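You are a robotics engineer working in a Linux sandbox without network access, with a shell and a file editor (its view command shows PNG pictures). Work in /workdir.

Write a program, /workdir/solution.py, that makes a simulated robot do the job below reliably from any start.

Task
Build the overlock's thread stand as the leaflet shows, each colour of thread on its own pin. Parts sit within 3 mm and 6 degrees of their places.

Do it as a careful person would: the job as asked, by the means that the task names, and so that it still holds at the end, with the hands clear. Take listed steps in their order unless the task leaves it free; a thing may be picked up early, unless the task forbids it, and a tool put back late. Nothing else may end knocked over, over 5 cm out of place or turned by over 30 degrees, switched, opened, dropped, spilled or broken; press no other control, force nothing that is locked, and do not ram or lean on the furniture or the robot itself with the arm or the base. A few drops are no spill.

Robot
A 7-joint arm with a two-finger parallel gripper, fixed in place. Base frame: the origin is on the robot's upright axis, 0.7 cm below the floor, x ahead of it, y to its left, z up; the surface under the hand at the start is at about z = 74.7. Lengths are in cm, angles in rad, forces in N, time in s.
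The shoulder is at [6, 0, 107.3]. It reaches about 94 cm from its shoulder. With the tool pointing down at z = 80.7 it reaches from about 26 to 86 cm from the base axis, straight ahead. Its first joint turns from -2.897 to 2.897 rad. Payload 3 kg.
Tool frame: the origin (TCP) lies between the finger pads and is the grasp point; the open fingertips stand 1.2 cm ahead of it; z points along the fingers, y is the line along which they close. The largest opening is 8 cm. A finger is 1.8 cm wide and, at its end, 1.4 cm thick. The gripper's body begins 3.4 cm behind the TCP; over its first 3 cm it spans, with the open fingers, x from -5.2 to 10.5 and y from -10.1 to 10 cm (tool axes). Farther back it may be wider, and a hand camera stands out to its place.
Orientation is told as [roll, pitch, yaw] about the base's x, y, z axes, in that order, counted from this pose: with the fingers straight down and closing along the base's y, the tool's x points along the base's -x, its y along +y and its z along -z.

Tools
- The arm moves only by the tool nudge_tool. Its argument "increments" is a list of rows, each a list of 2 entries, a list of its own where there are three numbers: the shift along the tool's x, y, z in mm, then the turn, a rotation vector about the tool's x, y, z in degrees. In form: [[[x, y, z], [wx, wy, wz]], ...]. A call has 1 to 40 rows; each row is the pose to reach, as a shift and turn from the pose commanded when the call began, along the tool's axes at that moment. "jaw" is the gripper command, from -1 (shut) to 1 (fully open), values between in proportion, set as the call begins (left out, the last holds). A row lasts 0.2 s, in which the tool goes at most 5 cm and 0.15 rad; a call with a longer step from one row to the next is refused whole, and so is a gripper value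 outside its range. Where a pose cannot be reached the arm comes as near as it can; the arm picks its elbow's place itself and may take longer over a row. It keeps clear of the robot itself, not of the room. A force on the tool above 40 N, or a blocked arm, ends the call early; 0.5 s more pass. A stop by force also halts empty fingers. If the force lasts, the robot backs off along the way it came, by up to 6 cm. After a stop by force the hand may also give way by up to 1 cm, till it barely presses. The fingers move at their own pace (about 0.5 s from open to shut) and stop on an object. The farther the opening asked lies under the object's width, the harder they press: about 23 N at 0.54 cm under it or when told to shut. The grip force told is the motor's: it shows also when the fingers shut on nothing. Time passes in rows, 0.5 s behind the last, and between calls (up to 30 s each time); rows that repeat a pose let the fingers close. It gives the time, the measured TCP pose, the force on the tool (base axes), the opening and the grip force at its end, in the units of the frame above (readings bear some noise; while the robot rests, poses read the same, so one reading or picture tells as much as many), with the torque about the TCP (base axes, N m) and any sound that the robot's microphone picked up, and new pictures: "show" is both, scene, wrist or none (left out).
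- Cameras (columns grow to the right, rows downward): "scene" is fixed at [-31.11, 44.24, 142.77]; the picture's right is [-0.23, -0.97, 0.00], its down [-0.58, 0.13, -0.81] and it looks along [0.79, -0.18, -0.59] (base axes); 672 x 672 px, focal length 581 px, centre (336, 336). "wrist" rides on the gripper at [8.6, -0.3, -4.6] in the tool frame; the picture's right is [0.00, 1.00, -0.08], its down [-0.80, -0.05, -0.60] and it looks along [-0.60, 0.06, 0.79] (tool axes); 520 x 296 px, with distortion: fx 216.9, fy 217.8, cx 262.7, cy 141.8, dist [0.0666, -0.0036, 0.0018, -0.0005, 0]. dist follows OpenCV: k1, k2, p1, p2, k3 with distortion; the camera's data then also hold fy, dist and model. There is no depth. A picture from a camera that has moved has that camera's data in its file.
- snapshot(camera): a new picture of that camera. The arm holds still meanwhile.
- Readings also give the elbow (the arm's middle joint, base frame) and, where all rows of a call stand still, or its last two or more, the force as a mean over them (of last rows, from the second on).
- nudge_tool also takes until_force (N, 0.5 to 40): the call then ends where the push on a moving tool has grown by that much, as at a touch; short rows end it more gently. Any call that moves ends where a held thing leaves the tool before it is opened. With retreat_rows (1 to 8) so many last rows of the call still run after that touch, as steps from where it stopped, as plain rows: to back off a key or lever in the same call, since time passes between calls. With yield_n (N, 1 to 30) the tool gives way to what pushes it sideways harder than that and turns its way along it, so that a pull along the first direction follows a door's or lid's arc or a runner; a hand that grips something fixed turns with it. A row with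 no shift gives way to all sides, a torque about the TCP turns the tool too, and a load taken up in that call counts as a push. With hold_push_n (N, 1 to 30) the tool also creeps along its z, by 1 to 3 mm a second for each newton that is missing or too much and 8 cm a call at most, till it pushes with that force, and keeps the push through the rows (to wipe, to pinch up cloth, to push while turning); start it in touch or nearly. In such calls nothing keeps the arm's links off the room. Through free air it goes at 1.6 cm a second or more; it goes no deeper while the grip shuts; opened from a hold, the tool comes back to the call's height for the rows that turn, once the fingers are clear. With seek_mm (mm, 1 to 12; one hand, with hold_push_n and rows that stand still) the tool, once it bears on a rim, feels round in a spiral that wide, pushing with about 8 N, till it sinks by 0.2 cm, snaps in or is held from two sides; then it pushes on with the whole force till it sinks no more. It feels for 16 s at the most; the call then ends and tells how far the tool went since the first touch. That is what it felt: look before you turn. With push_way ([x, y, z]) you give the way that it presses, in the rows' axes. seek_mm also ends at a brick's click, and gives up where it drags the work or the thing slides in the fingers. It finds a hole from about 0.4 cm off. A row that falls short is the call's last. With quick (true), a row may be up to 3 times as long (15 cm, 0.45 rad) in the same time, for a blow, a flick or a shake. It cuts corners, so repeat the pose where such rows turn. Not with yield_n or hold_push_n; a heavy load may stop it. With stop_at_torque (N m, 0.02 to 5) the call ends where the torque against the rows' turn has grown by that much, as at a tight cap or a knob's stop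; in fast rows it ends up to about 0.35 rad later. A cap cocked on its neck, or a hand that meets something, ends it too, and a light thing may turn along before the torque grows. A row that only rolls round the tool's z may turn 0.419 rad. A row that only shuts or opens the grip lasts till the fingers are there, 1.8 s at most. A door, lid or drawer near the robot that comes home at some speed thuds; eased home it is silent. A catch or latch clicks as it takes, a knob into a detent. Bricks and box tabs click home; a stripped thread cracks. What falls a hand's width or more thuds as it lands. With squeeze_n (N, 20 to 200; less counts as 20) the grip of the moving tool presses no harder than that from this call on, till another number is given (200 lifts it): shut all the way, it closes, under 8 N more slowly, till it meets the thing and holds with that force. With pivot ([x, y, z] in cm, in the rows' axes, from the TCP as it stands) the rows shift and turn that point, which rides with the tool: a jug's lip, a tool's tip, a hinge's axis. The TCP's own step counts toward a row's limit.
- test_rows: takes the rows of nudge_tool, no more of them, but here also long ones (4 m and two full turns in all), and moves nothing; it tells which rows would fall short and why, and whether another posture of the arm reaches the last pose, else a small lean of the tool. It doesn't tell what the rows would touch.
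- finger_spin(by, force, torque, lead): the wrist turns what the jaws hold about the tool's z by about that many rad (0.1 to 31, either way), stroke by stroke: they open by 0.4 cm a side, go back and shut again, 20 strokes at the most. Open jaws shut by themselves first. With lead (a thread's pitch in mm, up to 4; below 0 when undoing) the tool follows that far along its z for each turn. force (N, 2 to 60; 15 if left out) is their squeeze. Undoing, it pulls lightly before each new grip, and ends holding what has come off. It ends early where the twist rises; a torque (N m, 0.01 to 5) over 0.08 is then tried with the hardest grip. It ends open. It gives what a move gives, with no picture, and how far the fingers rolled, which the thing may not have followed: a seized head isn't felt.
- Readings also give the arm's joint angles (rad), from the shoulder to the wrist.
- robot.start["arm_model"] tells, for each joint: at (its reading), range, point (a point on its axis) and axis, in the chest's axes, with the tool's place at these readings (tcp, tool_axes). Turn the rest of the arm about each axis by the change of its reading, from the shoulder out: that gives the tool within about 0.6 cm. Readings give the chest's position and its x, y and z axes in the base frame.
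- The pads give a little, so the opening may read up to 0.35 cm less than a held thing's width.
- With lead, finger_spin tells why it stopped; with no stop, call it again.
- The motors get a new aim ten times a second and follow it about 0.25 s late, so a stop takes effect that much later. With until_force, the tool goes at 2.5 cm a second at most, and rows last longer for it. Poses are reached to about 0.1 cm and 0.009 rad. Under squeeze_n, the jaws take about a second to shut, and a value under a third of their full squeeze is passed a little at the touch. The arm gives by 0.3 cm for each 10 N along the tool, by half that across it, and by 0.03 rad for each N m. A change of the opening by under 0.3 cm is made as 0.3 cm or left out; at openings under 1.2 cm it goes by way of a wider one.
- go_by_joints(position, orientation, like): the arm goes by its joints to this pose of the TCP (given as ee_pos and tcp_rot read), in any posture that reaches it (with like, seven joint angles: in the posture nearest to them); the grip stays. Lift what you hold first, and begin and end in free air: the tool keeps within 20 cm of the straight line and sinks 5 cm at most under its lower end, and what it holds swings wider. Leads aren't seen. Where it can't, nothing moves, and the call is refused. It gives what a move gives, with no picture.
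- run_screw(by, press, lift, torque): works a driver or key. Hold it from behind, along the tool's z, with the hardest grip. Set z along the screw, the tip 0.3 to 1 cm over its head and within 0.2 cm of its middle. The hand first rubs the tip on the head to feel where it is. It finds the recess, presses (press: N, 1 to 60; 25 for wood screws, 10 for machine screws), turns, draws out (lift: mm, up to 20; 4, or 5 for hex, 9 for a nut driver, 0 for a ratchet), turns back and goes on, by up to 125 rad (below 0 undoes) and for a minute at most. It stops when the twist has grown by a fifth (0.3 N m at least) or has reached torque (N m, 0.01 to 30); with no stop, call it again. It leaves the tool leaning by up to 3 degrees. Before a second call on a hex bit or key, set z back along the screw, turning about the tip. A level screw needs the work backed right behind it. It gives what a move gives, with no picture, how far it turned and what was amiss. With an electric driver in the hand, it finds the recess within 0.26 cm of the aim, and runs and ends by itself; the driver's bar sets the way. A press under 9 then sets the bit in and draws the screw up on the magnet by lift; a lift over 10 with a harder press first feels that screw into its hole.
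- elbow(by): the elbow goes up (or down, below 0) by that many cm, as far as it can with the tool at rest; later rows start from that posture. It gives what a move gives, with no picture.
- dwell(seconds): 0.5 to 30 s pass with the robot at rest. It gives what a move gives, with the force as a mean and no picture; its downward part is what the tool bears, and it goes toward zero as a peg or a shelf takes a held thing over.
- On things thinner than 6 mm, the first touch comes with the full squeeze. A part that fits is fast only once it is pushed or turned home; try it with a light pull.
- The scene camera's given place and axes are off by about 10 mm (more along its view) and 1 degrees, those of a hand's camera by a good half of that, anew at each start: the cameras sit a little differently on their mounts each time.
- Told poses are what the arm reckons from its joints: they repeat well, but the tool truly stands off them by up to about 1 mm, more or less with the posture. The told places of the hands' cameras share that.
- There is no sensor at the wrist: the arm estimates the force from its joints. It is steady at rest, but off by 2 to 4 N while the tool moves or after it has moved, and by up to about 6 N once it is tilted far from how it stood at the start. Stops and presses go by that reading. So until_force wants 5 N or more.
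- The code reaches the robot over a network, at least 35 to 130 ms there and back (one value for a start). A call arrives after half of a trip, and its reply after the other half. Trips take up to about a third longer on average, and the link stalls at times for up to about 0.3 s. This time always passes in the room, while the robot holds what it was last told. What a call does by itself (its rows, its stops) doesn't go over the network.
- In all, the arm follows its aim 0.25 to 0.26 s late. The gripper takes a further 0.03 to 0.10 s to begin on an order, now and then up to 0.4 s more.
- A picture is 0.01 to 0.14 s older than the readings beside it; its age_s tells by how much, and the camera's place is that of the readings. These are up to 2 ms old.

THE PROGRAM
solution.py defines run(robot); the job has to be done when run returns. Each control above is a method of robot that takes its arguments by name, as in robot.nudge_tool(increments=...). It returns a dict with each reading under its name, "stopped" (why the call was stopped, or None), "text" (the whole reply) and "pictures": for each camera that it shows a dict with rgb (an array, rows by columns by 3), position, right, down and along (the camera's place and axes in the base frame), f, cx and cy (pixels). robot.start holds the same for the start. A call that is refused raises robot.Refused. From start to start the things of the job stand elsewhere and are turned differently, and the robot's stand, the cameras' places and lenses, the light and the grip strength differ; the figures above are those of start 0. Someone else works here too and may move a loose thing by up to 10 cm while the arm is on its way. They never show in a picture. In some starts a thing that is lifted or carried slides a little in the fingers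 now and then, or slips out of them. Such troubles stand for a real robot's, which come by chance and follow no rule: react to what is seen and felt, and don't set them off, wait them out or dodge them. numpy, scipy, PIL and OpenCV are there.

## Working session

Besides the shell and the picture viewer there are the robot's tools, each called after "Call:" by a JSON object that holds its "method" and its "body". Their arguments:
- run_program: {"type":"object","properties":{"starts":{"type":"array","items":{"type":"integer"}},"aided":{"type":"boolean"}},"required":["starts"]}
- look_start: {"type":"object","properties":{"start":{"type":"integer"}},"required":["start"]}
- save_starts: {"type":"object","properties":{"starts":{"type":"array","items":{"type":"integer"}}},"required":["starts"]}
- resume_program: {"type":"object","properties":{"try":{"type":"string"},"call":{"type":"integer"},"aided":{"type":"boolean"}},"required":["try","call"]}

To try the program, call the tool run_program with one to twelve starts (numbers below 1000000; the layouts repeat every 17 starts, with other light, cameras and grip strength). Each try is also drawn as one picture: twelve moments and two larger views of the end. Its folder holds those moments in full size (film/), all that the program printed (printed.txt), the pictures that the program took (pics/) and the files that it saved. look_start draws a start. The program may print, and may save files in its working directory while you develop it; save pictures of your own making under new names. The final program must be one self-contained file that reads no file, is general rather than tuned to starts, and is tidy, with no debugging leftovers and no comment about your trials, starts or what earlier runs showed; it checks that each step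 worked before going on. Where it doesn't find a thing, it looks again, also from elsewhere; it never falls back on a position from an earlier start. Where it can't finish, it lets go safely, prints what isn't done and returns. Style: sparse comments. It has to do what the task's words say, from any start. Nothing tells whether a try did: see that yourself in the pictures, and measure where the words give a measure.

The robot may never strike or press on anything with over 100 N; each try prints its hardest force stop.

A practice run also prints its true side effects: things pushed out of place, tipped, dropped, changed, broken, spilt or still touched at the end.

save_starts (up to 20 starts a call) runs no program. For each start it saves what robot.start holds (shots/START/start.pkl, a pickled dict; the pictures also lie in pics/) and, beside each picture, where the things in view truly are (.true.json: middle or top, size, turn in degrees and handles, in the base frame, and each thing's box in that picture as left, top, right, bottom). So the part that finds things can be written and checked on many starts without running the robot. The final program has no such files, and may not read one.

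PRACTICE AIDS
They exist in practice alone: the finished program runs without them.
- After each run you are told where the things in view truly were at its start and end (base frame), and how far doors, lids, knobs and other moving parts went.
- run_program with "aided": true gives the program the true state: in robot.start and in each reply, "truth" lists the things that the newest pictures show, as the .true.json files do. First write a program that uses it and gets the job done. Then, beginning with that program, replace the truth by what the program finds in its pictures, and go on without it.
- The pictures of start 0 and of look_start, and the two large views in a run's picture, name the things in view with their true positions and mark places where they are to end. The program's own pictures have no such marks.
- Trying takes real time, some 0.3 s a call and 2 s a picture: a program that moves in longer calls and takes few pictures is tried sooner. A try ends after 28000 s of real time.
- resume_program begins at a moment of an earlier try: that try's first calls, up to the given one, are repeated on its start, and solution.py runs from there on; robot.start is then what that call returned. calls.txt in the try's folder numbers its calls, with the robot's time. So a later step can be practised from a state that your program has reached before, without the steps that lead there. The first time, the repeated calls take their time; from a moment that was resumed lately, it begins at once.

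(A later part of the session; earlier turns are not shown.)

```bash
cd /workdir; cat src/f_find.py
```

```text
# ---------------------------------------------------------------- finding

SURE = 0.33
ARMS_LENGTH = 108
# These have nearly the table's colour, and are told by their edges.
DRAB = (BASE, MAST)


def table_hue(views, centre):
    """The commonest hue round a point of the table."""
    points = centre + np.mgrid[-25:25, -25:25, 0:1].reshape(3, -1).T
    hues = np.vstack([sample(view.tones, view.project(points))[view.shows(points), 1:] for view in views])
    hue = np.median(hues, 0)
    for _ in range(10):
        weights = np.exp(-((hues - hue) ** 2).sum(1) / 0.04 ** 2) + 1e-9
        hue = weights @ hues / weights.sum()
    return hue


def relative_tones(view, hue):
    bare = np.linalg.norm(view.tones[..., 1:] - hue, axis=-1) < 0.03
    light = np.median(view.tones[..., 0][bare] if bare.mean() > 0.02 else view.tones[..., 0])
    return view.tones - np.float32([light, *hue])


def nearness(tones, tone):
    hue_spread = 0.05 + 0.35 * np.hypot(*tone[1:]) + 0.1 * max(-tone[0] - 0.5, 0)
    return np.exp(-(((tones - tone) / [0.4 + 0.1 * abs(tone[0]), hue_spread, hue_spread]) ** 2).sum(-1))


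def likeness(tones, tone):
    """From 0 to 1: how much the tones are this tone, and not the table's."""
    near = nearness(tones, tone)
    return np.nan_to_num(near / (near + nearness(tones, (0, 0, 0)) + 0.1))


def weighted(image, weights):
    return cv2.filter2D(image, -1, weights, borderType=cv2.BORDER_CONSTANT)


def summits(scores, size, count):
    peaks = np.argwhere((scores == ndimage.maximum_filter(scores, size)) & (scores > 0.12))
    return sorted(map(tuple, peaks), key=lambda peak: -scores[peak])[:count]


def doubled(vectors):
    """Plane vectors with their angles doubled, so that opposite ones count the same."""
    x, y = vectors[..., 0], vectors[..., 1]
    return np.stack([x * x - y * y, 2 * x * y], -1)


def grain(view):
    """For each pixel, the doubled direction across the edges near it."""
    slopes = np.stack(np.gradient(view.tones[..., 0])[::-1], -1)
    return cv2.GaussianBlur(doubled(slopes) / ((slopes ** 2).sum(-1, keepdims=True) + 0.03 ** 2), (0, 0), 2.5)


class Survey:
    """Views of a square of the table, laid over each other as seen from above."""

    CELL = 0.4

    def __init__(self, views, hue, centre, reach):
        steps = np.arange(-reach, reach, self.CELL)
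        self.grid = centre + np.stack(np.meshgrid(steps, steps, 0), -1)[:, :, 0]
        self.views, self.tones, self.layers = views, [relative_tones(view, hue) for view in views], {}
        bare = np.nan_to_num(nearness(self.stack(0), (0, 0, 0)))
        self.bare = np.float32(ndimage.gaussian_filter(bare, (0, 1, 1)).max(0))
        slopes = (np.square(np.gradient(self.layer(1), axis=(0, 1))) @ [1, 4, 4]).sum(0)
        self.lines = np.float32(np.nan_to_num(slopes / (slopes + 0.04 ** 2)))

    def stack(self, height):
        points, stack = self.grid + UP * height, []
        for view, tones in zip(self.views, self.tones):
            stack.append(np.where(view.shows(points)[..., None], sample(tones, view.project(points)), np.nan))
        return np.array(stack)

    def layer(self, height):
        """The middle one of the views' tones at a height over the table."""
        height = round(height)
        if height not in self.layers:
            stack = np.sort(self.stack(height), 0)
            count = np.isfinite(stack).sum(0, keepdims=True)
            self.layers[height] = sum(np.take_along_axis(stack, i, 0)[0] for i in ((count - 1) // 2, count // 2)) / 2
        return self.layers[height]

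    def stencils(self, outlines):
        """Weights for the means inside some convex outlines, along them and round them."""
        half = int(max(np.abs(points[:, :2]).max() for points in outlines) / self.CELL) + 7
        inside = np.zeros((2 * half + 1,) * 2, np.uint8)
        for points in outlines:
            cv2.fillConvexPoly(inside, cv2.convexHull(np.int32(16 * (points[:, :2] / self.CELL + half))), 1, shift=4)
        away = cv2.distanceTransform(1 - inside, cv2.DIST_L2, 3) * self.CELL
        rim = inside - cv2.erode(inside, np.ones((3, 3)))
        return [np.float32(mask / mask.sum()) for mask in (inside, rim, (away > 0.5) & (away < 2.2))]

    def search(self, part, yaws, count, anywhere=False, solids=None, within=ARMS_LENGTH):
        """Copies of a part that rests at the origin, at the likeliest places and turns, with their scores."""
        solids = solids or part.shape.solids
        height = part.world(solids[0].middle)[2]
        like = np.float32(likeness(self.layer(height), part.shape.tones[part.colour]))
        best, best_yaw = np.zeros((2, *like.shape))
        for yaw in yaws:
            turned = part.at(upright((0, 0, 0), yaw) @ part.pose)
            inside, rim, around = self.stencils([turned.world(solid.corners) for solid in solids])
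            score = weighted(like, inside - around)
            if part.shape is BASE:
                score = (score + weighted(self.lines, rim - inside)) * 0.7
            score *= np.clip(weighted(self.bare, around) / 0.4, 0.7 * anywhere, 1)
            best_yaw[score > best] = yaw
            best = np.maximum(best, score)
        best[np.linalg.norm(self.grid[..., :2], axis=-1) > within] = 0
        return [(best[peak], part.at(upright(self.grid[peak], best_yaw[peak]) @ part.pose))
                for peak in summits(best, 9, count)]

    def places(self, part, rest, count, anywhere=False):
        """Scored copies of a part that rests on one of its sides."""
        turns = part.shape.turns if abs(rest[2, 2]) > 0.9 else 1
        yaws = [0] if turns == ROUND else np.arange(0, 2 * np.pi / turns, 2 / np.ptp(part.shape.cloud, axis=0).max())
        for score, found in self.search(part.at(part.resting(rest)), yaws, count, anywhere):
            about = upright(found.middle())
            for yaw in (0, np.pi) if turns == 1 else (0,):
                yield score, found.at(about @ upright((0, 0, 0), yaw) @ inverse(about) @ found.pose)

    def specks(self, tone, count):
        """Points over the table where several views show a small thing of this tone."""
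        points = self.grid + UP * np.arange(0.6, 24, 0.8)[:, None, None, None]
        votes, voters = np.zeros((2, *points.shape[:3]), np.float32)
        for view, tones in zip(self.views, self.tones):
            like = cv2.morphologyEx(np.float32(likeness(tones, tone)), cv2.MORPH_TOPHAT, np.ones((15, 15)))
            like = cv2.GaussianBlur(cv2.dilate(like, np.ones((3, 3))), (0, 0), 2)
            for k, level in enumerate(points):
                shown = view.shows(level)
                votes[k] += sample(like, view.project(level)) * shown
                voters[k] += shown
        return [points[peak] for peak in summits((votes - 0.8) / np.maximum(voters, 2), 7, count)]

    def masts(self, mast):
        """Copies of the mast that lie any way: each starts at a speck of brass and runs between straight edges."""
        turns = np.array([[upright((0, 0, 0), yaw) @ rigid(turn=(0, tilt, 0)) for yaw in np.arange(0, 2 * np.pi, 0.03)]
                          for tilt in np.radians(range(0, 160, 3))])
        axes = turns[:, :, None, :3, 2]
        for tenon in self.specks(BRASS, 10):
            points = tenon - axes * np.linspace(2, TENON - 1, 10)[:, None] * mast.scale
            straight = np.zeros(turns.shape[:2])
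            for view in best_views(mast.at(upright(tenon - UP * TENON / 2)), self.views):
                along = doubled(unit(np.gradient(view.project(points), axis=2)))
                aside, across = 0.85 * unit(np.cross(axes, tenon - view.eye)), grain(view)
                flanks = sample(across, view.project(points + aside)) + sample(across, view.project(points - aside))
                straight -= ((flanks * along).sum(-1) * view.shows(points)).mean(-1)
            for turn in summits(straight * (points[:, :, -1, 2] > self.grid[0, 0, 2]), 5, 3):
                yield mast.at(shifted(turns[turn], tenon) @ rigid(-UP * TENON * mast.scale))


def best_views(part, views, count=5):
    """The nearest views that show most of a part."""
    points = part.world(part.shape.cloud[::7])
    worth = [view.shows(points).mean() ** 2 / np.linalg.norm(view.eye - part.middle()) for view in views]
    return [views[i] for i in np.argsort(worth)[::-1][:count] if worth[i] > 0.2 * max(worth)]


def read_leaflet(leaflet, views):
    """The threads from the first pin to the last, or None if the two drawings don't plainly agree."""
    inks = np.array([tone[1:] for tone in THREADS.values()]) - THREADS["white"][1:]
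    orders = np.array(list(itertools.permutations(range(4))))
    shifts = np.mgrid[-0.8:0.81:0.2, -0.8:0.81:0.2, 0:1].reshape(3, -1).T
    votes = np.zeros((len(PAGE_CONES), len(orders)))
    for view, (k, cones) in itertools.product(views, enumerate(PAGE_CONES)):
        spots = leaflet.world(carry(PAGE, cones + shifts[:, None]))
        paper = leaflet.world(carry(PAGE, cones.mean(0) + 6 * shifts))
        if not view.shows(spots).all() or carry(inverse(PAGE), leaflet.local(view.eye))[2] < 5:
            continue
        tones = sample(view.tones, view.project(spots)) - np.median(sample(view.tones, view.project(paper)), 0)
        depth = np.clip(np.linalg.norm(tones[..., 1:], axis=-1, keepdims=True) / 0.3, 0, 1)
        match = depth * np.clip(unit(tones[..., 1:]) @ unit(inks).T, 0, 1) ** 4
        match[..., list(THREADS).index("white")] = np.minimum(1 - depth[..., 0], tones[..., 0] / -0.35)
        scores = match[:, np.arange(4), orders].min(2).max(0)
        votes[k, scores.argmax()] += scores.max() * (scores.max() > 0.5)
    winners = set(votes.argmax(1))
    if len(winners) == 1 and (votes.max(1) > 0.7 * votes.sum(1)).all():
        return [list(THREADS)[i] for i in orders[winners.pop()]]
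    return None


def ranked(matches):
    return [part for _, part in sorted(matches, key=lambda match: -match[0])]


def overlap(part, others):
    """Whether a part would share its room with another."""
    core = part.world([solid.middle + 0.5 * (corner - solid.middle)
                       for solid in part.shape.solids for corner in solid.corners[::3]])
    return any(other.contains(core).mean() > 0.05 or part.contains(other.world([other.shape.solids[0].middle])).any()
               for other in others)


def colour_match(part, views, hue, others=()):
    """From 0 to 1: how much of the part's body has its colour in the views."""
    points = part.world(part.shape.core)
    values = [[]]
    for view in views:
        seen = points[view.shows(points)]
        for other in others:
            seen = seen[~other.hides(seen, view.eye)] if len(seen) and other is not part else seen
        if len(seen):
            values.append(likeness(sample(relative_tones(view, hue), view.project(seen)), part.shape.tones[part.colour]))
    values = np.hstack(values)
    return values.sum() / max(len(values), 10)


class Bench:
    """What is known of the table and the things on it."""

    REACH = 72

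    def __init__(self, views, centre):
        self.hue, self.centre, self.scale, self.parts = table_hue(views, centre), centre.copy(), 1.0, []
        kinds = [(DISH, None, 4), (ADAPTER, None, 4)] + [(CONE, colour, 1) for colour in THREADS]
        for slide in (10, 5):
            survey = self.survey(views)
            marks = [part for shape, colour, count in kinds for score, part in
                     survey.search(Part(shape, np.eye(4), self.scale, colour), [0], count) if score > 0.3]
            if len(marks) < 4:
                raise Trouble("the parts are not to be seen")
            self.calibrate(marks, views, slide)

    @property
    def table(self):
        return self.centre[2]

    def calibrate(self, marks, views, slide):
        calibrate(marks, views, slide)
        self.centre[2], self.scale = marks[0].pose[2, 3], marks[0].scale

    def survey(self, views, around=None, reach=REACH):
        return Survey(views, self.hue, self.centre if around is None else np.append(around[:2], self.table), reach)

    def all(self, shape):
        return [part for part in self.parts if part.shape is shape]

    def dropped(self, part):
        return part.at(shifted(part.pose, UP * (self.table + 0.7 - part.bottom())))

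    def credit(self, part, views, **options):
        """Fits a part and tells how well the views bear it out; over SURE it is there."""
        edges = fit(part, views, self.parts, **options)
        return edges * (1 if part.shape in DRAB else min(colour_match(part, views, self.hue, self.parts) / 0.55, 1))

    def add(self, parts, count):
        """Adds the first so many of some parts that have room, and gives them."""
        found = []
        for part in parts:
            if len(found) < count and not overlap(part, self.parts):
                self.parts.append(part)
                found.append(part)
        return found

    def find(self, survey, sought, count=1):
        """Adds the likeliest parts of a kind that stand on the table and are not known yet."""
        matches = []
        for score, part in survey.places(sought, np.eye(4), count + 4):
            credit = self.credit(part, best_views(part, survey.views), slide=6)
            if credit > SURE and credit * score > 0.1:
                matches.append((credit * score, part))
        return self.add(ranked(matches), count)

    def guesses(self, survey, sought):
        """Copies of a part where it may have fallen, each with whether it would rest on the table alone."""
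        if sought.shape is MAST:
            yield from ((mast, False) for mast in survey.masts(sought))
            return
        for rest in sought.shape.rests:
            yield from ((part, True) for _, part in survey.places(sought, rest, 6, True))
        leans = [*sought.shape.rests, rigid(turn=(0, 0.75, 0))] if sought.shape.grips else []
        for rest, rise in itertools.product(leans, (1.2, 3.5, 6)):
            yield from ((part, False) for _, part in survey.places(sought, shifted(rest, UP * rise), 6, True))

    def borne(self, part):
        """Whether a part could lie so: on one of its sides, or else against another thing."""
        height = part.bottom() - self.table
        tilts = np.arccos(np.clip([pose[2, 2] for pose in (part.pose, *part.shape.rests)], -1, 1))
        if abs(height) < 0.6 and abs(tilts[1:] - tilts[0]).min() < 0.15:
            return True
        near = KDTree(part.cloud())
        return height > -0.6 and any(near.query(other.cloud())[0].min() < 2 for other in self.parts)

    def openings(self, part):
        """The shifts over the table that would give a part more room; the best comes first."""
        others = [other for other in self.parts if other is not part]
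        things, table = KDTree(np.vstack([other.cloud() for other in others])[:, :2]), KDTree(self.spots[:, :2])

        def room(points):
            return np.minimum(things.query(points[:, :2])[0], 8).mean() - table.query(points[:, :2])[0].mean()

        core, gains = part.world(part.shape.core), []
        for way in carry(upright((0, 0, 0), np.arctan2(*part.pose[1::-1, 2])), circle(1, 0)):
            for length in range(1, 13):
                if any(other.contains(core + way * length).any() for other in others):
                    break
                gain = room(core + way * length) - room(core) - 0.03 * length
                if length % 3 == 0 and gain > 0:
                    gains.append((gain, way * length))
        return ranked(gains)

    def weigh(self, part, flat, survey):
        """Fits a fallen part, and tells how well the survey bears it out."""
        if overlap(part, self.all(part.shape)):
            return 0.0
        views = best_views(part, survey.views, 6)
        for slide in (8, 4, 0):
            options = {} if flat else {"freedom": ANY_WAY, "frame": part.centred()}
            credit = self.credit(part, views, slide=slide, **options)
            if credit < 0.2:
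                return 0.0
        if part.shape.turns > 1 and not part.stands():
            part.pose = levelled(part.pose)
        fixed = [other for other in self.parts if other.shape is part.shape or not other.shape.grips]
        shown = sum(Sighting(part, view, self.parts).share for view in views)
        if shown < 1.2 or overlap(part, fixed) or not self.borne(part):
            return 0.0
        return credit * (1 if flat else 0.7 if part.shape in DRAB else 0.88)

    def find_fallen(self, survey, sought, guesses=()):
        """Copies of a part, lying any way and on anything, that the survey bears out; the best comes first."""
        matches, guesses, best = [], [*guesses, *self.guesses(survey, sought)], 0.2
        while guesses:
            credits = [self.weigh(part, flat, survey) for part, flat in guesses]
            matches += [(credit, part) for credit, (part, _) in zip(credits, guesses) if credit > SURE]
            if max(credits) < best + 0.02:
                break
            best, (part, flat) = max(credits), guesses[np.argmax(credits)]
            guesses = [(part.nudged(rigid(UP * shift)), flat and not part.stands()) for shift in (-0.9, 0.9)]
            turns = [*circle(0.3, 0, count=4)] + [(0, np.pi, 0)] * (not part.stands())
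            guesses += [(part.nudged(rigid(turn=turn)), False) for turn in turns if part.shape.grips]
        for credit, part in sorted(matches, key=lambda match: -match[0])[:1]:  # DEV
            trace("found", part, part.middle(), round(credit, 2), len(matches), check=part)  # DEV
        return ranked(matches)

    def find_mast(self, views):
        for block in self.all(BLOCK):
            mast = Part(MAST, shifted(block.pose, UP * BLOCK_FLOOR * self.scale), self.scale)
            if self.credit(mast, best_views(mast, views), freedom=(0.1, 0.1, 0, 0, 0, 0.05, 0)) > SURE:
                self.parts.append(mast)
                return [mast]
        return []

    def find_again(self, part, survey, riders):
        """The pose of a lost part, if the survey shows it; its riders have gone with it."""
        trial = copy.copy(self)
        trial.parts = [other for other in self.parts if other not in riders]
        if part.shape is MAST:
            block = self.all(BLOCK)[0]
            trial.parts.remove(block)
            if trial.credit(block.at(block.pose), best_views(block, survey.views)) < SURE:
                block.pose = (trial.find(survey, block) or [block])[0].pose
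            trial.parts = list(self.parts)
            for mast in trial.find_mast(survey.views):
                return mast.pose
        guesses = [(guess, False) for guess in (part.at(part.pose), self.dropped(part)) if part.shape.grips]
        return next((found.pose for found in trial.find_fallen(survey, part, guesses)), None)

    def fit_leaflet(self, front, scale, views):
        """The best leaflet, with its credit, whose edge toward the robot has its middle about at `front`."""
        best = (0.0, None)
        for _ in range(4):
            matches = []
            for (aside, growth), yaw in itertools.product(((0, 0), (-1, -1), (-1, 1), (1, -1), (1, 1)), (0, np.pi)):
                size = scale + 0.045 * growth
                leaflet = Part(LEAFLET, front @ upright((0.9 * aside, 9.5 * size, 0), yaw), size)
                credit = fit(leaflet, best_views(leaflet, views, 6), self.parts, (3, 3, 0, 0, 0, 0.1, 0.02), slide=7 if best[1] else 14)
                matches.append((credit * (abs(leaflet.scale - 1) < 0.15), leaflet, yaw))
            credit, leaflet, yaw = max(matches, key=lambda match: match[0])
            if credit < max(best[0] + 0.01, 0.3):
                break
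            best, scale = (credit, leaflet), leaflet.scale
            front = leaflet.pose @ inverse(upright((0, 9.5 * scale, 0), yaw))
        return best

    def find_leaflets(self, survey, facing):
        """Finds the leaflets afresh, by the edge that they turn to the robot."""
        self.parts = [part for part in self.parts if part.shape is not LEAFLET]
        yaws = facing + np.arange(-0.9, 0.9, 0.04)
        fronts = survey.search(Part(LEAFLET, np.eye(4)), yaws, 8, False, [box(41.6, 4, 0, 0.4, 0, 2)], np.inf)
        matches = [self.fit_leaflet(front.pose, 1.0, survey.views) for _, front in fronts]
        self.add(ranked([match for match in matches if match[0] > 0.45]), len(matches))

    def take_stock(self, views, facing):
        """Finds everything afresh, and tells what is missing."""
        self.parts, missing = [], []
        survey = self.survey(views)
        for shape, count in ((BASE, 1), (GUIDE, 1), (BLOCK, 1), (MAST, 1), (DISH, 4), (ADAPTER, 4), (CONE, 1)):
            for colour in shape.tones:
                sought = Part(shape, None, self.scale, colour)
                found = self.find_mast(views) if shape is MAST else self.find(survey, sought, count)
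                if len(found) < count:
                    found += self.add(self.find_fallen(survey, sought), count - len(found))
                missing += [sought] * (count - len(found))
        self.find_leaflets(survey, facing)
        inside = ndimage.distance_transform_edt(ndimage.binary_fill_holes(survey.bare > 0.5)) * survey.CELL
        self.spots = survey.grid[::5, ::5][inside[::5, ::5] > 7]
        return missing
```

```bash
cd /workdir; cat src/a_head.py src/b_chain.py src/c_shapes.py src/d_dims.py
```

```text
"""Builds the overlock's thread stand as its leaflet shows. Lengths are in cm, angles in rad."""
import collections
import copy
import itertools

import cv2
import numpy as np
from scipy import ndimage
from scipy.spatial import KDTree
from scipy.spatial.transform import Rotation

UP = np.array([0.0, 0.0, 1.0])


class Trouble(Exception):
    """A step did not work, and may be tried again."""


class DeadEnd(Exception):
    """The job can't be finished."""


# ---------------------------------------------------------------- poses

def unit(v):
    return v / (np.linalg.norm(v, axis=-1, keepdims=True) + 1e-12)


def wrap(angle, period=2 * np.pi):
    return (angle + period / 2) % period - period / 2


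def rigid(shift=(0, 0, 0), turn=(0, 0, 0)):
    pose = np.eye(4)
    pose[:3, :3] = cv2.Rodrigues(np.array(turn, float))[0]
    pose[:3, 3] = shift
    return pose


def upright(position, yaw=0.0):
    return rigid(position, (0, 0, yaw))


def inverse(pose):
    return np.linalg.inv(pose)


def carry(pose, points):
    return np.asarray(points, float) @ pose[:3, :3].T + pose[:3, 3]


def shifted(pose, shift):
    pose = pose.copy()
    pose[..., :3, 3] += shift
    return pose


def yaw_of(pose):
    return np.arctan2(pose[..., 1, 0], pose[..., 0, 0])


def levelled(pose):
    """The pose rolled about its z axis till its y axis is level."""
    x, y, z = pose[:3, 2]
    return upright(pose[:3, 3], np.arctan2(y, x)) @ rigid(turn=(0, np.arctan2(np.hypot(x, y), z), 0))


def turn_between(a, b):
    """The rotation vector, in base axes, that takes pose a to pose b."""
    return Rotation.from_matrix(b[..., :3, :3] @ np.swapaxes(a[..., :3, :3], -1, -2)).as_rotvec()


def blend(a, b, share):
    pose = rigid(turn=turn_between(a, b) * share) @ a
    pose[:3, 3] = a[:3, 3] + share * (b[:3, 3] - a[:3, 3])
    return pose


def distance(a, b):
    return np.linalg.norm(a[..., :3, 3] - b[..., :3, 3], axis=-1)


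def angle_between(a, b):
    return np.linalg.norm(turn_between(a, b), axis=-1)


def tool_pose(position, heading, tilt=0.0):
    """The camera's side faces the heading, and the fingers lean that way by the tilt."""
    return upright(position, heading) @ rigid(turn=(0, -tilt, 0)) @ np.diag([1.0, -1, -1, 1])


# ---------------------------------------------------------------- the arm

class Chain:
    """Kinematics for many postures at once."""

    def __init__(self, start):
        model = start["arm_model"]
        chest = np.eye(4)
        chest[:3, :3], chest[:3, 3] = np.transpose(start["chest axes"]), start["chest position"]
        self.at = np.array(model["at"])
        self.low, self.high = np.transpose(model["range"])
        self.points = carry(chest, model["point"])
        self.axes = unit(np.array(model["axis"]) @ chest[:3, :3].T)
        turn = Rotation.from_matrix(np.transpose(model["tool_axes"])).as_rotvec()
        self.tool = chest @ rigid(model["tcp"], turn)
        self.shoulder = self.points[1]
        self.skews = np.cross(np.eye(3), self.axes[:, None])

    def forward(self, q):
        """The tool's poses, and the joints' points and axes."""
        pose = np.tile(np.eye(4), (len(q), 1, 1))
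        points, axes = np.empty((2, len(q), 7, 3))
        for i, (point, axis, skew) in enumerate(zip(self.points, self.axes, self.skews)):
            points[:, i] = pose[:, :3, :3] @ point + pose[:, :3, 3]
            axes[:, i] = pose[:, :3, :3] @ axis
            angle = (q[:, i] - self.at[i])[:, None, None]
            step = np.tile(np.eye(4), (len(q), 1, 1))
            step[:, :3, :3] += np.sin(angle) * skew + (1 - np.cos(angle)) * (skew @ skew)
            step[:, :3, 3] = point - step[:, :3, :3] @ point
            pose = pose @ step
        return pose @ self.tool, points, axes

    def cramp(self, q):
        """How far each joint is into the last stretch of its range, with a sign."""
        return np.maximum(q - self.high + 0.45, 0) - np.maximum(self.low + 0.45 - q, 0)

    def strain(self, q):
        return 0.5 * q[:, 2] ** 2 + 0.1 * q[:, 4] ** 2 + 6 * (self.cramp(q) ** 2).sum(1)

    def solve(self, q, goals, steps=8, easing=0):
        """Postures for the goals and which of them get there; the first steps also ease them."""
        q = np.array(q, float)
        for step in range(steps + easing + 1):
            pose, points, axes = self.forward(q)
            error = np.hstack([(goals[:, :3, 3] - pose[:, :3, 3]) / 50, turn_between(pose, goals)])
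            if step == steps + easing:
                break
            jac = np.concatenate([np.cross(axes, pose[:, None, :3, 3] - points) / 50, axes], 2)
            wish = np.zeros_like(q)
            if step < easing:
                wish = -0.9 * self.cramp(q) - q * [0, 0, 0.25, 0, 0.05, 0, 0]
            rest = error - np.einsum("nj,njk->nk", wish, jac)
            gram = jac.transpose(0, 2, 1) @ jac + 2e-4 * np.eye(6)
            move = wish + (jac @ np.linalg.solve(gram, rest[..., None]))[..., 0]
            move /= np.maximum(1, np.abs(move).max(1, keepdims=True) / 0.35)
            q = np.clip(q + move, self.low + 0.06, self.high - 0.06)
            q[:, 3] = np.maximum(q[:, 3], 0.6)
        return q, np.abs(error).max(1) < 1e-3

    def postures(self, goals):
        """An easy, elbow-up posture for each goal, and its strain (infinite if there is none)."""
        bearing = np.arctan2(*(goals[:, 1::-1, 3] - self.shoulder[1::-1]).T)
        middle = (self.low[6] + self.high[6]) / 2
        heading = np.arctan2(goals[:, 0, 1], -goals[:, 1, 1])
        seeds = np.tile([0, 0.4, 0, 1.8, 0, 0.8, 0], (len(goals), 1))
        seeds[:, 0] = bearing
        seeds[:, 6] = middle + wrap(bearing - heading - np.pi - middle)
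        q, reached = self.solve(seeds, goals, easing=22)
        return q, np.where(reached, self.strain(q), np.inf)


# ---------------------------------------------------------------- the parts' shapes

class Solid:
    """A convex body between two similar outlines at two heights."""

    def __init__(self, lower, upper):
        self.lower, self.upper = lower, upper
        sides = unit(np.cross(np.roll(lower, -1, 0) - lower, upper - lower))
        self.normals = np.vstack([sides, -UP, UP])
        self.offsets = (self.normals * np.vstack([lower, lower[0], upper[0]])).sum(1)
        self.corners = np.vstack([lower, upper])
        self.middle = self.corners.mean(0)
        self.radius = np.linalg.norm(self.corners - self.middle, axis=1).max()

    def hides(self, points, eye, swell=-0.03):
        slope = (eye - points) @ self.normals.T
        slope[np.abs(slope) < 1e-9] = 1e-9
        crossing = (self.offsets + swell - points @ self.normals.T) / slope
        enter = np.where(slope < 0, crossing, 0).max(1, initial=0)
        return enter < np.where(slope > 0, crossing, 1).min(1, initial=1)

    def surface(self):
        """Points on its sides and top."""
        gap = np.clip(np.ptp(self.corners, axis=0).min() / 6, 1.1, 2.5)

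        def spread(a, b):
            return np.linspace(a, b, int(np.linalg.norm(b - a, axis=-1).max() / gap) + 2)

        if len(self.lower) > 4:
            every = 1 if np.ptp(self.lower[:, 0]) > 2 else 4
            return spread(self.lower[::every], self.upper[::every]).reshape(-1, 3)
        faces = [self.upper] + [(self.lower[i - 1], self.lower[i], self.upper[i], self.upper[i - 1]) for i in range(4)]
        points = np.vstack([spread(*ends) for a, b, c, d in faces for ends in spread(np.array([a, d]), np.array([b, c]))])
        return np.unique(points.round(3), axis=0)


def circle(radius, z, x=0.0, y=0.0, count=16):
    angle = np.arange(count) * 2 * np.pi / count
    return np.column_stack([x + radius * np.cos(angle), y + radius * np.sin(angle), np.full(count, z)])


def oblong(length, width, z, x=0.0, y=0.0):
    return np.array([[-1, -1, 0], [1, -1, 0], [1, 1, 0], [-1, 1, 0]]) * [length / 2, width / 2, 0] + [x, y, z]


def box(length, width, z0, z1, x=0.0, y=0.0):
    return Solid(oblong(length, width, z0, x, y), oblong(length, width, z1, x, y))


def taper(r0, z0, r1, z1, x=0.0, y=0.0):
    return Solid(circle(r0, z0, x, y), circle(r1, z1, x, y))


# A point on an edge: the way into its face, that face's normal, the normal of a face that must
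# be turned away, whether its face is lighter (1) or darker (-1) than what lies beyond, its rounding.
EDGE = np.dtype([("point", float, 3), ("tangent", float, 3), ("inward", float, 3),
                 ("face", float, 3), ("back", float, 3), ("shade", float), ("radius", float)])


EDGE = np.dtype(EDGE.descr + [("group", int)])  # DEV
def edge(points, inward, face, shade=0, back=(0, 0, 0)):
    rows = np.zeros(len(points), EDGE)
    rows["point"], rows["inward"], rows["face"] = points, inward, face
    rows["tangent"] = np.cross(rows["inward"], rows["face"])
    rows["back"], rows["shade"] = back, shade
    rows["group"] = 99  # DEV
    return rows


def between(a, b, gap):
    count = max(3, int(np.linalg.norm(b - a) / gap))
    return a + (b - a) * np.linspace(0, 1, count + 2)[1:-1, None]


def round_edge(radius, z, shade, count, x=0.0, y=0.0, hole=False):
    points = circle(radius, z, x, y, count)
    return edge(points, unit([x, y, z] - points) * (-1 if hole else 1), UP, shade)


def brink(points, outward, below, above, shade=0):
    """A level edge, where it is part of the outline; its two faces look up by these many degrees."""
    a, b = (outward * np.cos(angle) + UP * np.sin(angle) for angle in np.radians([below, above]))
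    return np.hstack([edge(points, unit(np.cross(face, np.cross(face, back))), face, shade, back)
                      for face, back in ((a, b), (b, a))])


def round_brink(radius, z, below, above, shade, count):
    return brink(circle(radius, z, count=count), circle(1, 0, count=count), below, above, shade)


def square_edge(corners, shade, gap, sides=range(4), hole=False):
    pairs = [(corners[i], corners[(i + 1) % 4]) for i in sides]
    return np.hstack([edge(between(a, b, gap), np.cross(UP, unit(b - a)) * (-1 if hole else 1), UP, shade)
                      for a, b in pairs])


def square_foot(corners, gap):
    return np.hstack([brink(between(a, b, gap), np.cross(unit(b - a), UP), -90, 0)
                      for a, b in zip(corners, np.roll(corners, -1, 0))])


def slab_edges(length, width, top, radius, gap):
    """The rounded top edges of a dark slab: its far outline, and where its near sides turn dark."""
    rows = []
    corners = oblong(length - 2 * radius, width - 2 * radius, top - radius)
    for a, b in zip(corners, np.roll(corners, -1, 0)):
        out = np.cross(unit(b - a), UP)
        near = between(a, b, 2 * gap) + radius * (0.15 * out + 0.75 * UP)
        rows += [edge(near, -out, UP, 1, -out), edge(between(a, b, gap), -out, UP, -1, out)]
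        rows[-1]["radius"] = radius
    return np.hstack(rows)


def post_edges(width, z0, z1, gap, x=0.0, y=0.0):
    """The upright edges of a square post."""
    rows = []
    for sx, sy in itertools.product((-1, 1), repeat=2):
        foot = np.array([x + sx * width / 2, y + sy * width / 2, z0])
        a, b = np.array([sx, 0, 0]), np.array([0, sy, 0])
        points = between(foot, foot + UP * (z1 - z0), gap)
        rows += [edge(points, -b, a, back=-a), edge(points, -a, b, back=a)]
    return np.hstack(rows)


ROUND = 24
Grip = collections.namedtuple("Grip", "point heading width cost firm", defaults=[True])


class Shape:
    """A kind of part at its nominal size, standing on z = 0; it looks the same in so many turns."""

    def __init__(self, name, tones, solids, edges, flanks=(), turns=1, grips=(), topples=()):
        self.name, self.tones, self.solids, self.flanks = name, tones, solids, flanks
        self.turns, self.grips = turns, grips
        self.spins = np.array([upright((0, 0, 0), 2 * np.pi * k / turns) for k in range(turns)])
        self.edges = np.hstack(edges)
        self.edges["group"] = np.hstack([np.full(len(e), i) for i, e in enumerate(edges)])  # DEV
        self.cloud = np.vstack([solid.surface() for solid in solids])
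        self.core = np.vstack([0.3 * solid.middle + 0.7 * solid.surface() for solid in solids])
        self.height = self.cloud[:, 2].max()
        rests = [rigid(turn=(0, np.radians(angle), 0)) for angle in (0, *topples)]
        self.rests = [shifted(rest, -UP * carry(rest, self.cloud)[:, 2].min()) for rest in rests]

    def outline(self, eye):
        """The edges that face an eye, with the outlines of the round flanks."""
        sight = unit(eye - self.edges["point"])
        facing = (sight * self.edges["face"]).sum(1) > np.where(self.edges["back"].any(1), 0, 0.1)
        edges = self.edges.copy()
        across = unit(np.cross(sight, edges["tangent"]))
        edges["point"] -= across * (np.sign((across * edges["inward"]).sum(1)) * edges["radius"])[:, None]
        rows = [edges[facing & ((sight * edges["back"]).sum(1) <= 0)]]
        for r0, z0, r1, z1, x, y, shade, count in self.flanks:
            slope = (r1 - r0) / (z1 - z0)
            cosine = (r0 + slope * (eye[2] - z0)) / (np.hypot(eye[0] - x, eye[1] - y) + 1e-9)
            for side in (-1, 1) if abs(cosine) < 0.8 else ():
                angle = np.arctan2(eye[1] - y, eye[0] - x) + side * np.arccos(cosine)
                out = np.array([np.cos(angle), np.sin(angle), 0])
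                points = between(out * r0 + [x, y, z0], out * r1 + [x, y, z1], (z1 - z0) / count)
                rows.append(edge(points, -out, UP, shade))
                rows[-1]["tangent"] = unit(points[-1] - points[0])
        return np.hstack(rows)



PLATE_TOP, PIN_TOP, SOCKET_TOP = 1.4, 8.4, 4.2
PINS = [(x, -1.85) for x in (-11.7, -3.9, 3.9, 11.7)]
SOCKET = (0.0, 3.93)
STEM = SOCKET[1] - PINS[0][1]
DISH_FLOOR, MAST_SHOULDER, MAST_TOP, BLOCK_FLOOR = 0.4, 19.1, 21.2, 0.8
TENON = (MAST_SHOULDER + MAST_TOP) / 2

# A tone is the lightness, redness and blueness of a thing against the table, on a log scale.
THREADS = {"yellow": (-0.55, 0.42, -0.85), "red": (-1.05, 1.25, 0.25),
           "blue": (-1.1, -0.2, 0.55), "white": (0.0, 0.09, 0.04)}
BRASS = (-0.4, 0.35, -0.75)

BASE = Shape(
    "base", {None: (-0.33, 0.015, 0.06)},
    [box(31.6, 11.4, 0, PLATE_TOP), box(2.6, 2.6, PLATE_TOP, SOCKET_TOP, *SOCKET)]
    + [taper(0.35, PLATE_TOP, 0.35, PIN_TOP, *pin) for pin in PINS],
    [slab_edges(31.7, 11.5, PLATE_TOP - 0.1, 0.3, 0.7),
     square_edge(oblong(2.6, 2.6, SOCKET_TOP, *SOCKET), 0, 0.4),
     square_edge(oblong(1.56, 1.56, SOCKET_TOP, *SOCKET), 1, 0.25, hole=True)],
    [(0.35, PLATE_TOP + 0.4, 0.35, PIN_TOP - 0.5, *pin, 0, 10) for pin in PINS])
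DISH = Shape(
    "dish", {None: (0.5, 0.09, 0.06)},
    [taper(2.9, 0, 2.9, 1.0)],
    [round_edge(2.91, 1.02, 1, 36), round_edge(2.62, 1.0, 1, 36, hole=True),
     round_edge(0.42, DISH_FLOOR, 1, 12, hole=True), round_brink(2.84, 0, -90, 0, 0, 24)],
    turns=ROUND, grips=[Grip((0, 0, 1.0), 0, 5.75, 0)])
ADAPTER = Shape(
    "adapter", {None: (-1.4, 0.06, 0.07)},
    [taper(1.4, 0, 1.12, 4.0)],
    [round_edge(0.43, 4.0, 1, 20, hole=True),
     round_brink(1.35, 0, -90, 4, -1, 14), round_brink(1.05, 3.88, 4, 90, -1, 14)],
    [(1.43, 0, 1.16, 4.0, 0, 0, -1, 12)],
    turns=ROUND, topples=[94, 180],
    grips=[Grip((0, 0, 3.1), 0, 2.5, 0), Grip((0, 0, 3.9), 0, 2.4, 0.5), Grip((0, 0, -0.2), 0, 2.8, 3, False)])
CONE = Shape(
    "cone", THREADS,
    [taper(1.75, 0, 1.2, 9.5), taper(1.9, 0.7, 2.4, 1.5), taper(2.4, 1.5, 1.9, 8.2)],
    [round_edge(1.26, 9.5, 1, 24), round_edge(0.92, 9.5, 1, 24, hole=True),
     round_brink(2.34, 1.36, -32, 4, 0, 24), round_brink(1.75, 0, -90, 4, 0, 20)],
    [(2.4, 1.5, 1.9, 8.2, 0, 0, 0, 16)],
    turns=ROUND, topples=[94],
    grips=[Grip((0, 0, 7.3), 0, 4.0, 0), Grip((0, 0, 5.0), 0, 4.3, 1), Grip((0, 0, 2.8), 0, 4.6, 3, False)])
MAST = Shape(
    "mast", {None: (-0.55, 0.06, -0.04)},
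    [box(1.4, 1.4, 0, MAST_SHOULDER), box(0.9, 0.9, MAST_SHOULDER, MAST_TOP)],
    [post_edges(1.36, 0, MAST_SHOULDER, 0.6), post_edges(0.87, MAST_SHOULDER, MAST_TOP, 0.3),
     square_edge(oblong(1.36, 1.36, MAST_SHOULDER), 0, 0.3), square_foot(oblong(1.36, 1.36, 0), 0.12),
     square_edge(oblong(0.87, 0.87, MAST_TOP), 0, 0.2)],
    turns=4, grips=[Grip((0, 0, z), 0, 1.4, 0.15 * (18.5 - z)) for z in (18.5, 16, 14, 12, 10, 8, 5.5, 3)], topples=[90])
GUIDE = Shape(
    "guide arm", {None: (0.12, 0.05, 0.12)},
    [box(25.6, 1.6, 0, 1.0, 0, -STEM), box(1.2, STEM, 0, 1.0, 0, -STEM / 2), box(2.2, 2.2, 0, 2.0)],
    [square_edge(oblong(25.6, 1.6, 1.0, 0, -STEM), 0, 0.9, (0, 2)),
     square_edge(oblong(25.6, 1.6, 1.0, 0, -STEM), 0, 0.4, (1, 3)),
     square_edge(oblong(1.13, 3.8, 1.0, 0, -3.0), 0, 0.5, (1, 3)),
     square_edge(oblong(2.15, 2.15, 2.0), 0, 0.4),
     square_edge(oblong(1.04, 1.04, 2.0), 1, 0.25, hole=True)]
    + [round_edge(0.3, 1.12, 1, 8, x, -STEM, hole=True) for x, _ in PINS],
    grips=[Grip((0, y, 1.0), side * np.pi / 2, width, cost, y == 0)
           for y, width, cost in ((0, 2.2, 1), (-3.3, 1.2, 0)) for side in (-1, 1)]
    + [Grip((x, -STEM, 1.0), heading, 1.6, 2, False) for x in (-2, 2) for heading in (0, np.pi)])
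# The guide arm's weight takes up the play in both square joints.
SAG = rigid((0, -0.5, -0.05), (0.07, 0, 0))
BLOCK = Shape(
    "mast's block", {None: (-0.3, 0.23, -0.18)},
    [box(7, 7, 0, 2.8)], [square_edge(oblong(6.95, 6.95, 2.8), 0, 0.6)], turns=4)

# The leaflet's page: x runs along its lines and y up its slope.
PAGE = rigid((0, -9.8, 0), (np.radians(60), 0, 0))
PAGE_CORNERS = carry(PAGE, oblong(41.6, 29.85, 0, 0, 15.45))
PAGE_CONES = np.array([[(x + 1.93 * i, y - 0.43 * i, 0) for i in range(4)] for x, y in ((11.8, 21.2), (1.8, 7.25))])
LEAFLET = Shape(
    "leaflet", {None: (0.35, 0.09, 0.06)},
    [Solid(oblong(41.6, 19.4, 0, 0, -0.15), oblong(41.6, 0.4, 26.3, 0, 5.5))],
    [edge(between(a, b, 1.5), np.cross(PAGE[:3, 2], unit(b - a)), PAGE[:3, 2] * side)
     for i, (a, b) in enumerate(zip(PAGE_CORNERS, np.roll(PAGE_CORNERS, -1, 0))) for side in (1, -1) if i or side > 0]
    + [edge(between(a, b, 1.5), np.cross(UP, unit(b - a)), UP, 0, PAGE[:3, 2])
       for a, b in itertools.pairwise(oblong(41.6, 12, 0.3, 0, 3.55)[[1, 2, 3, 0]])])
```

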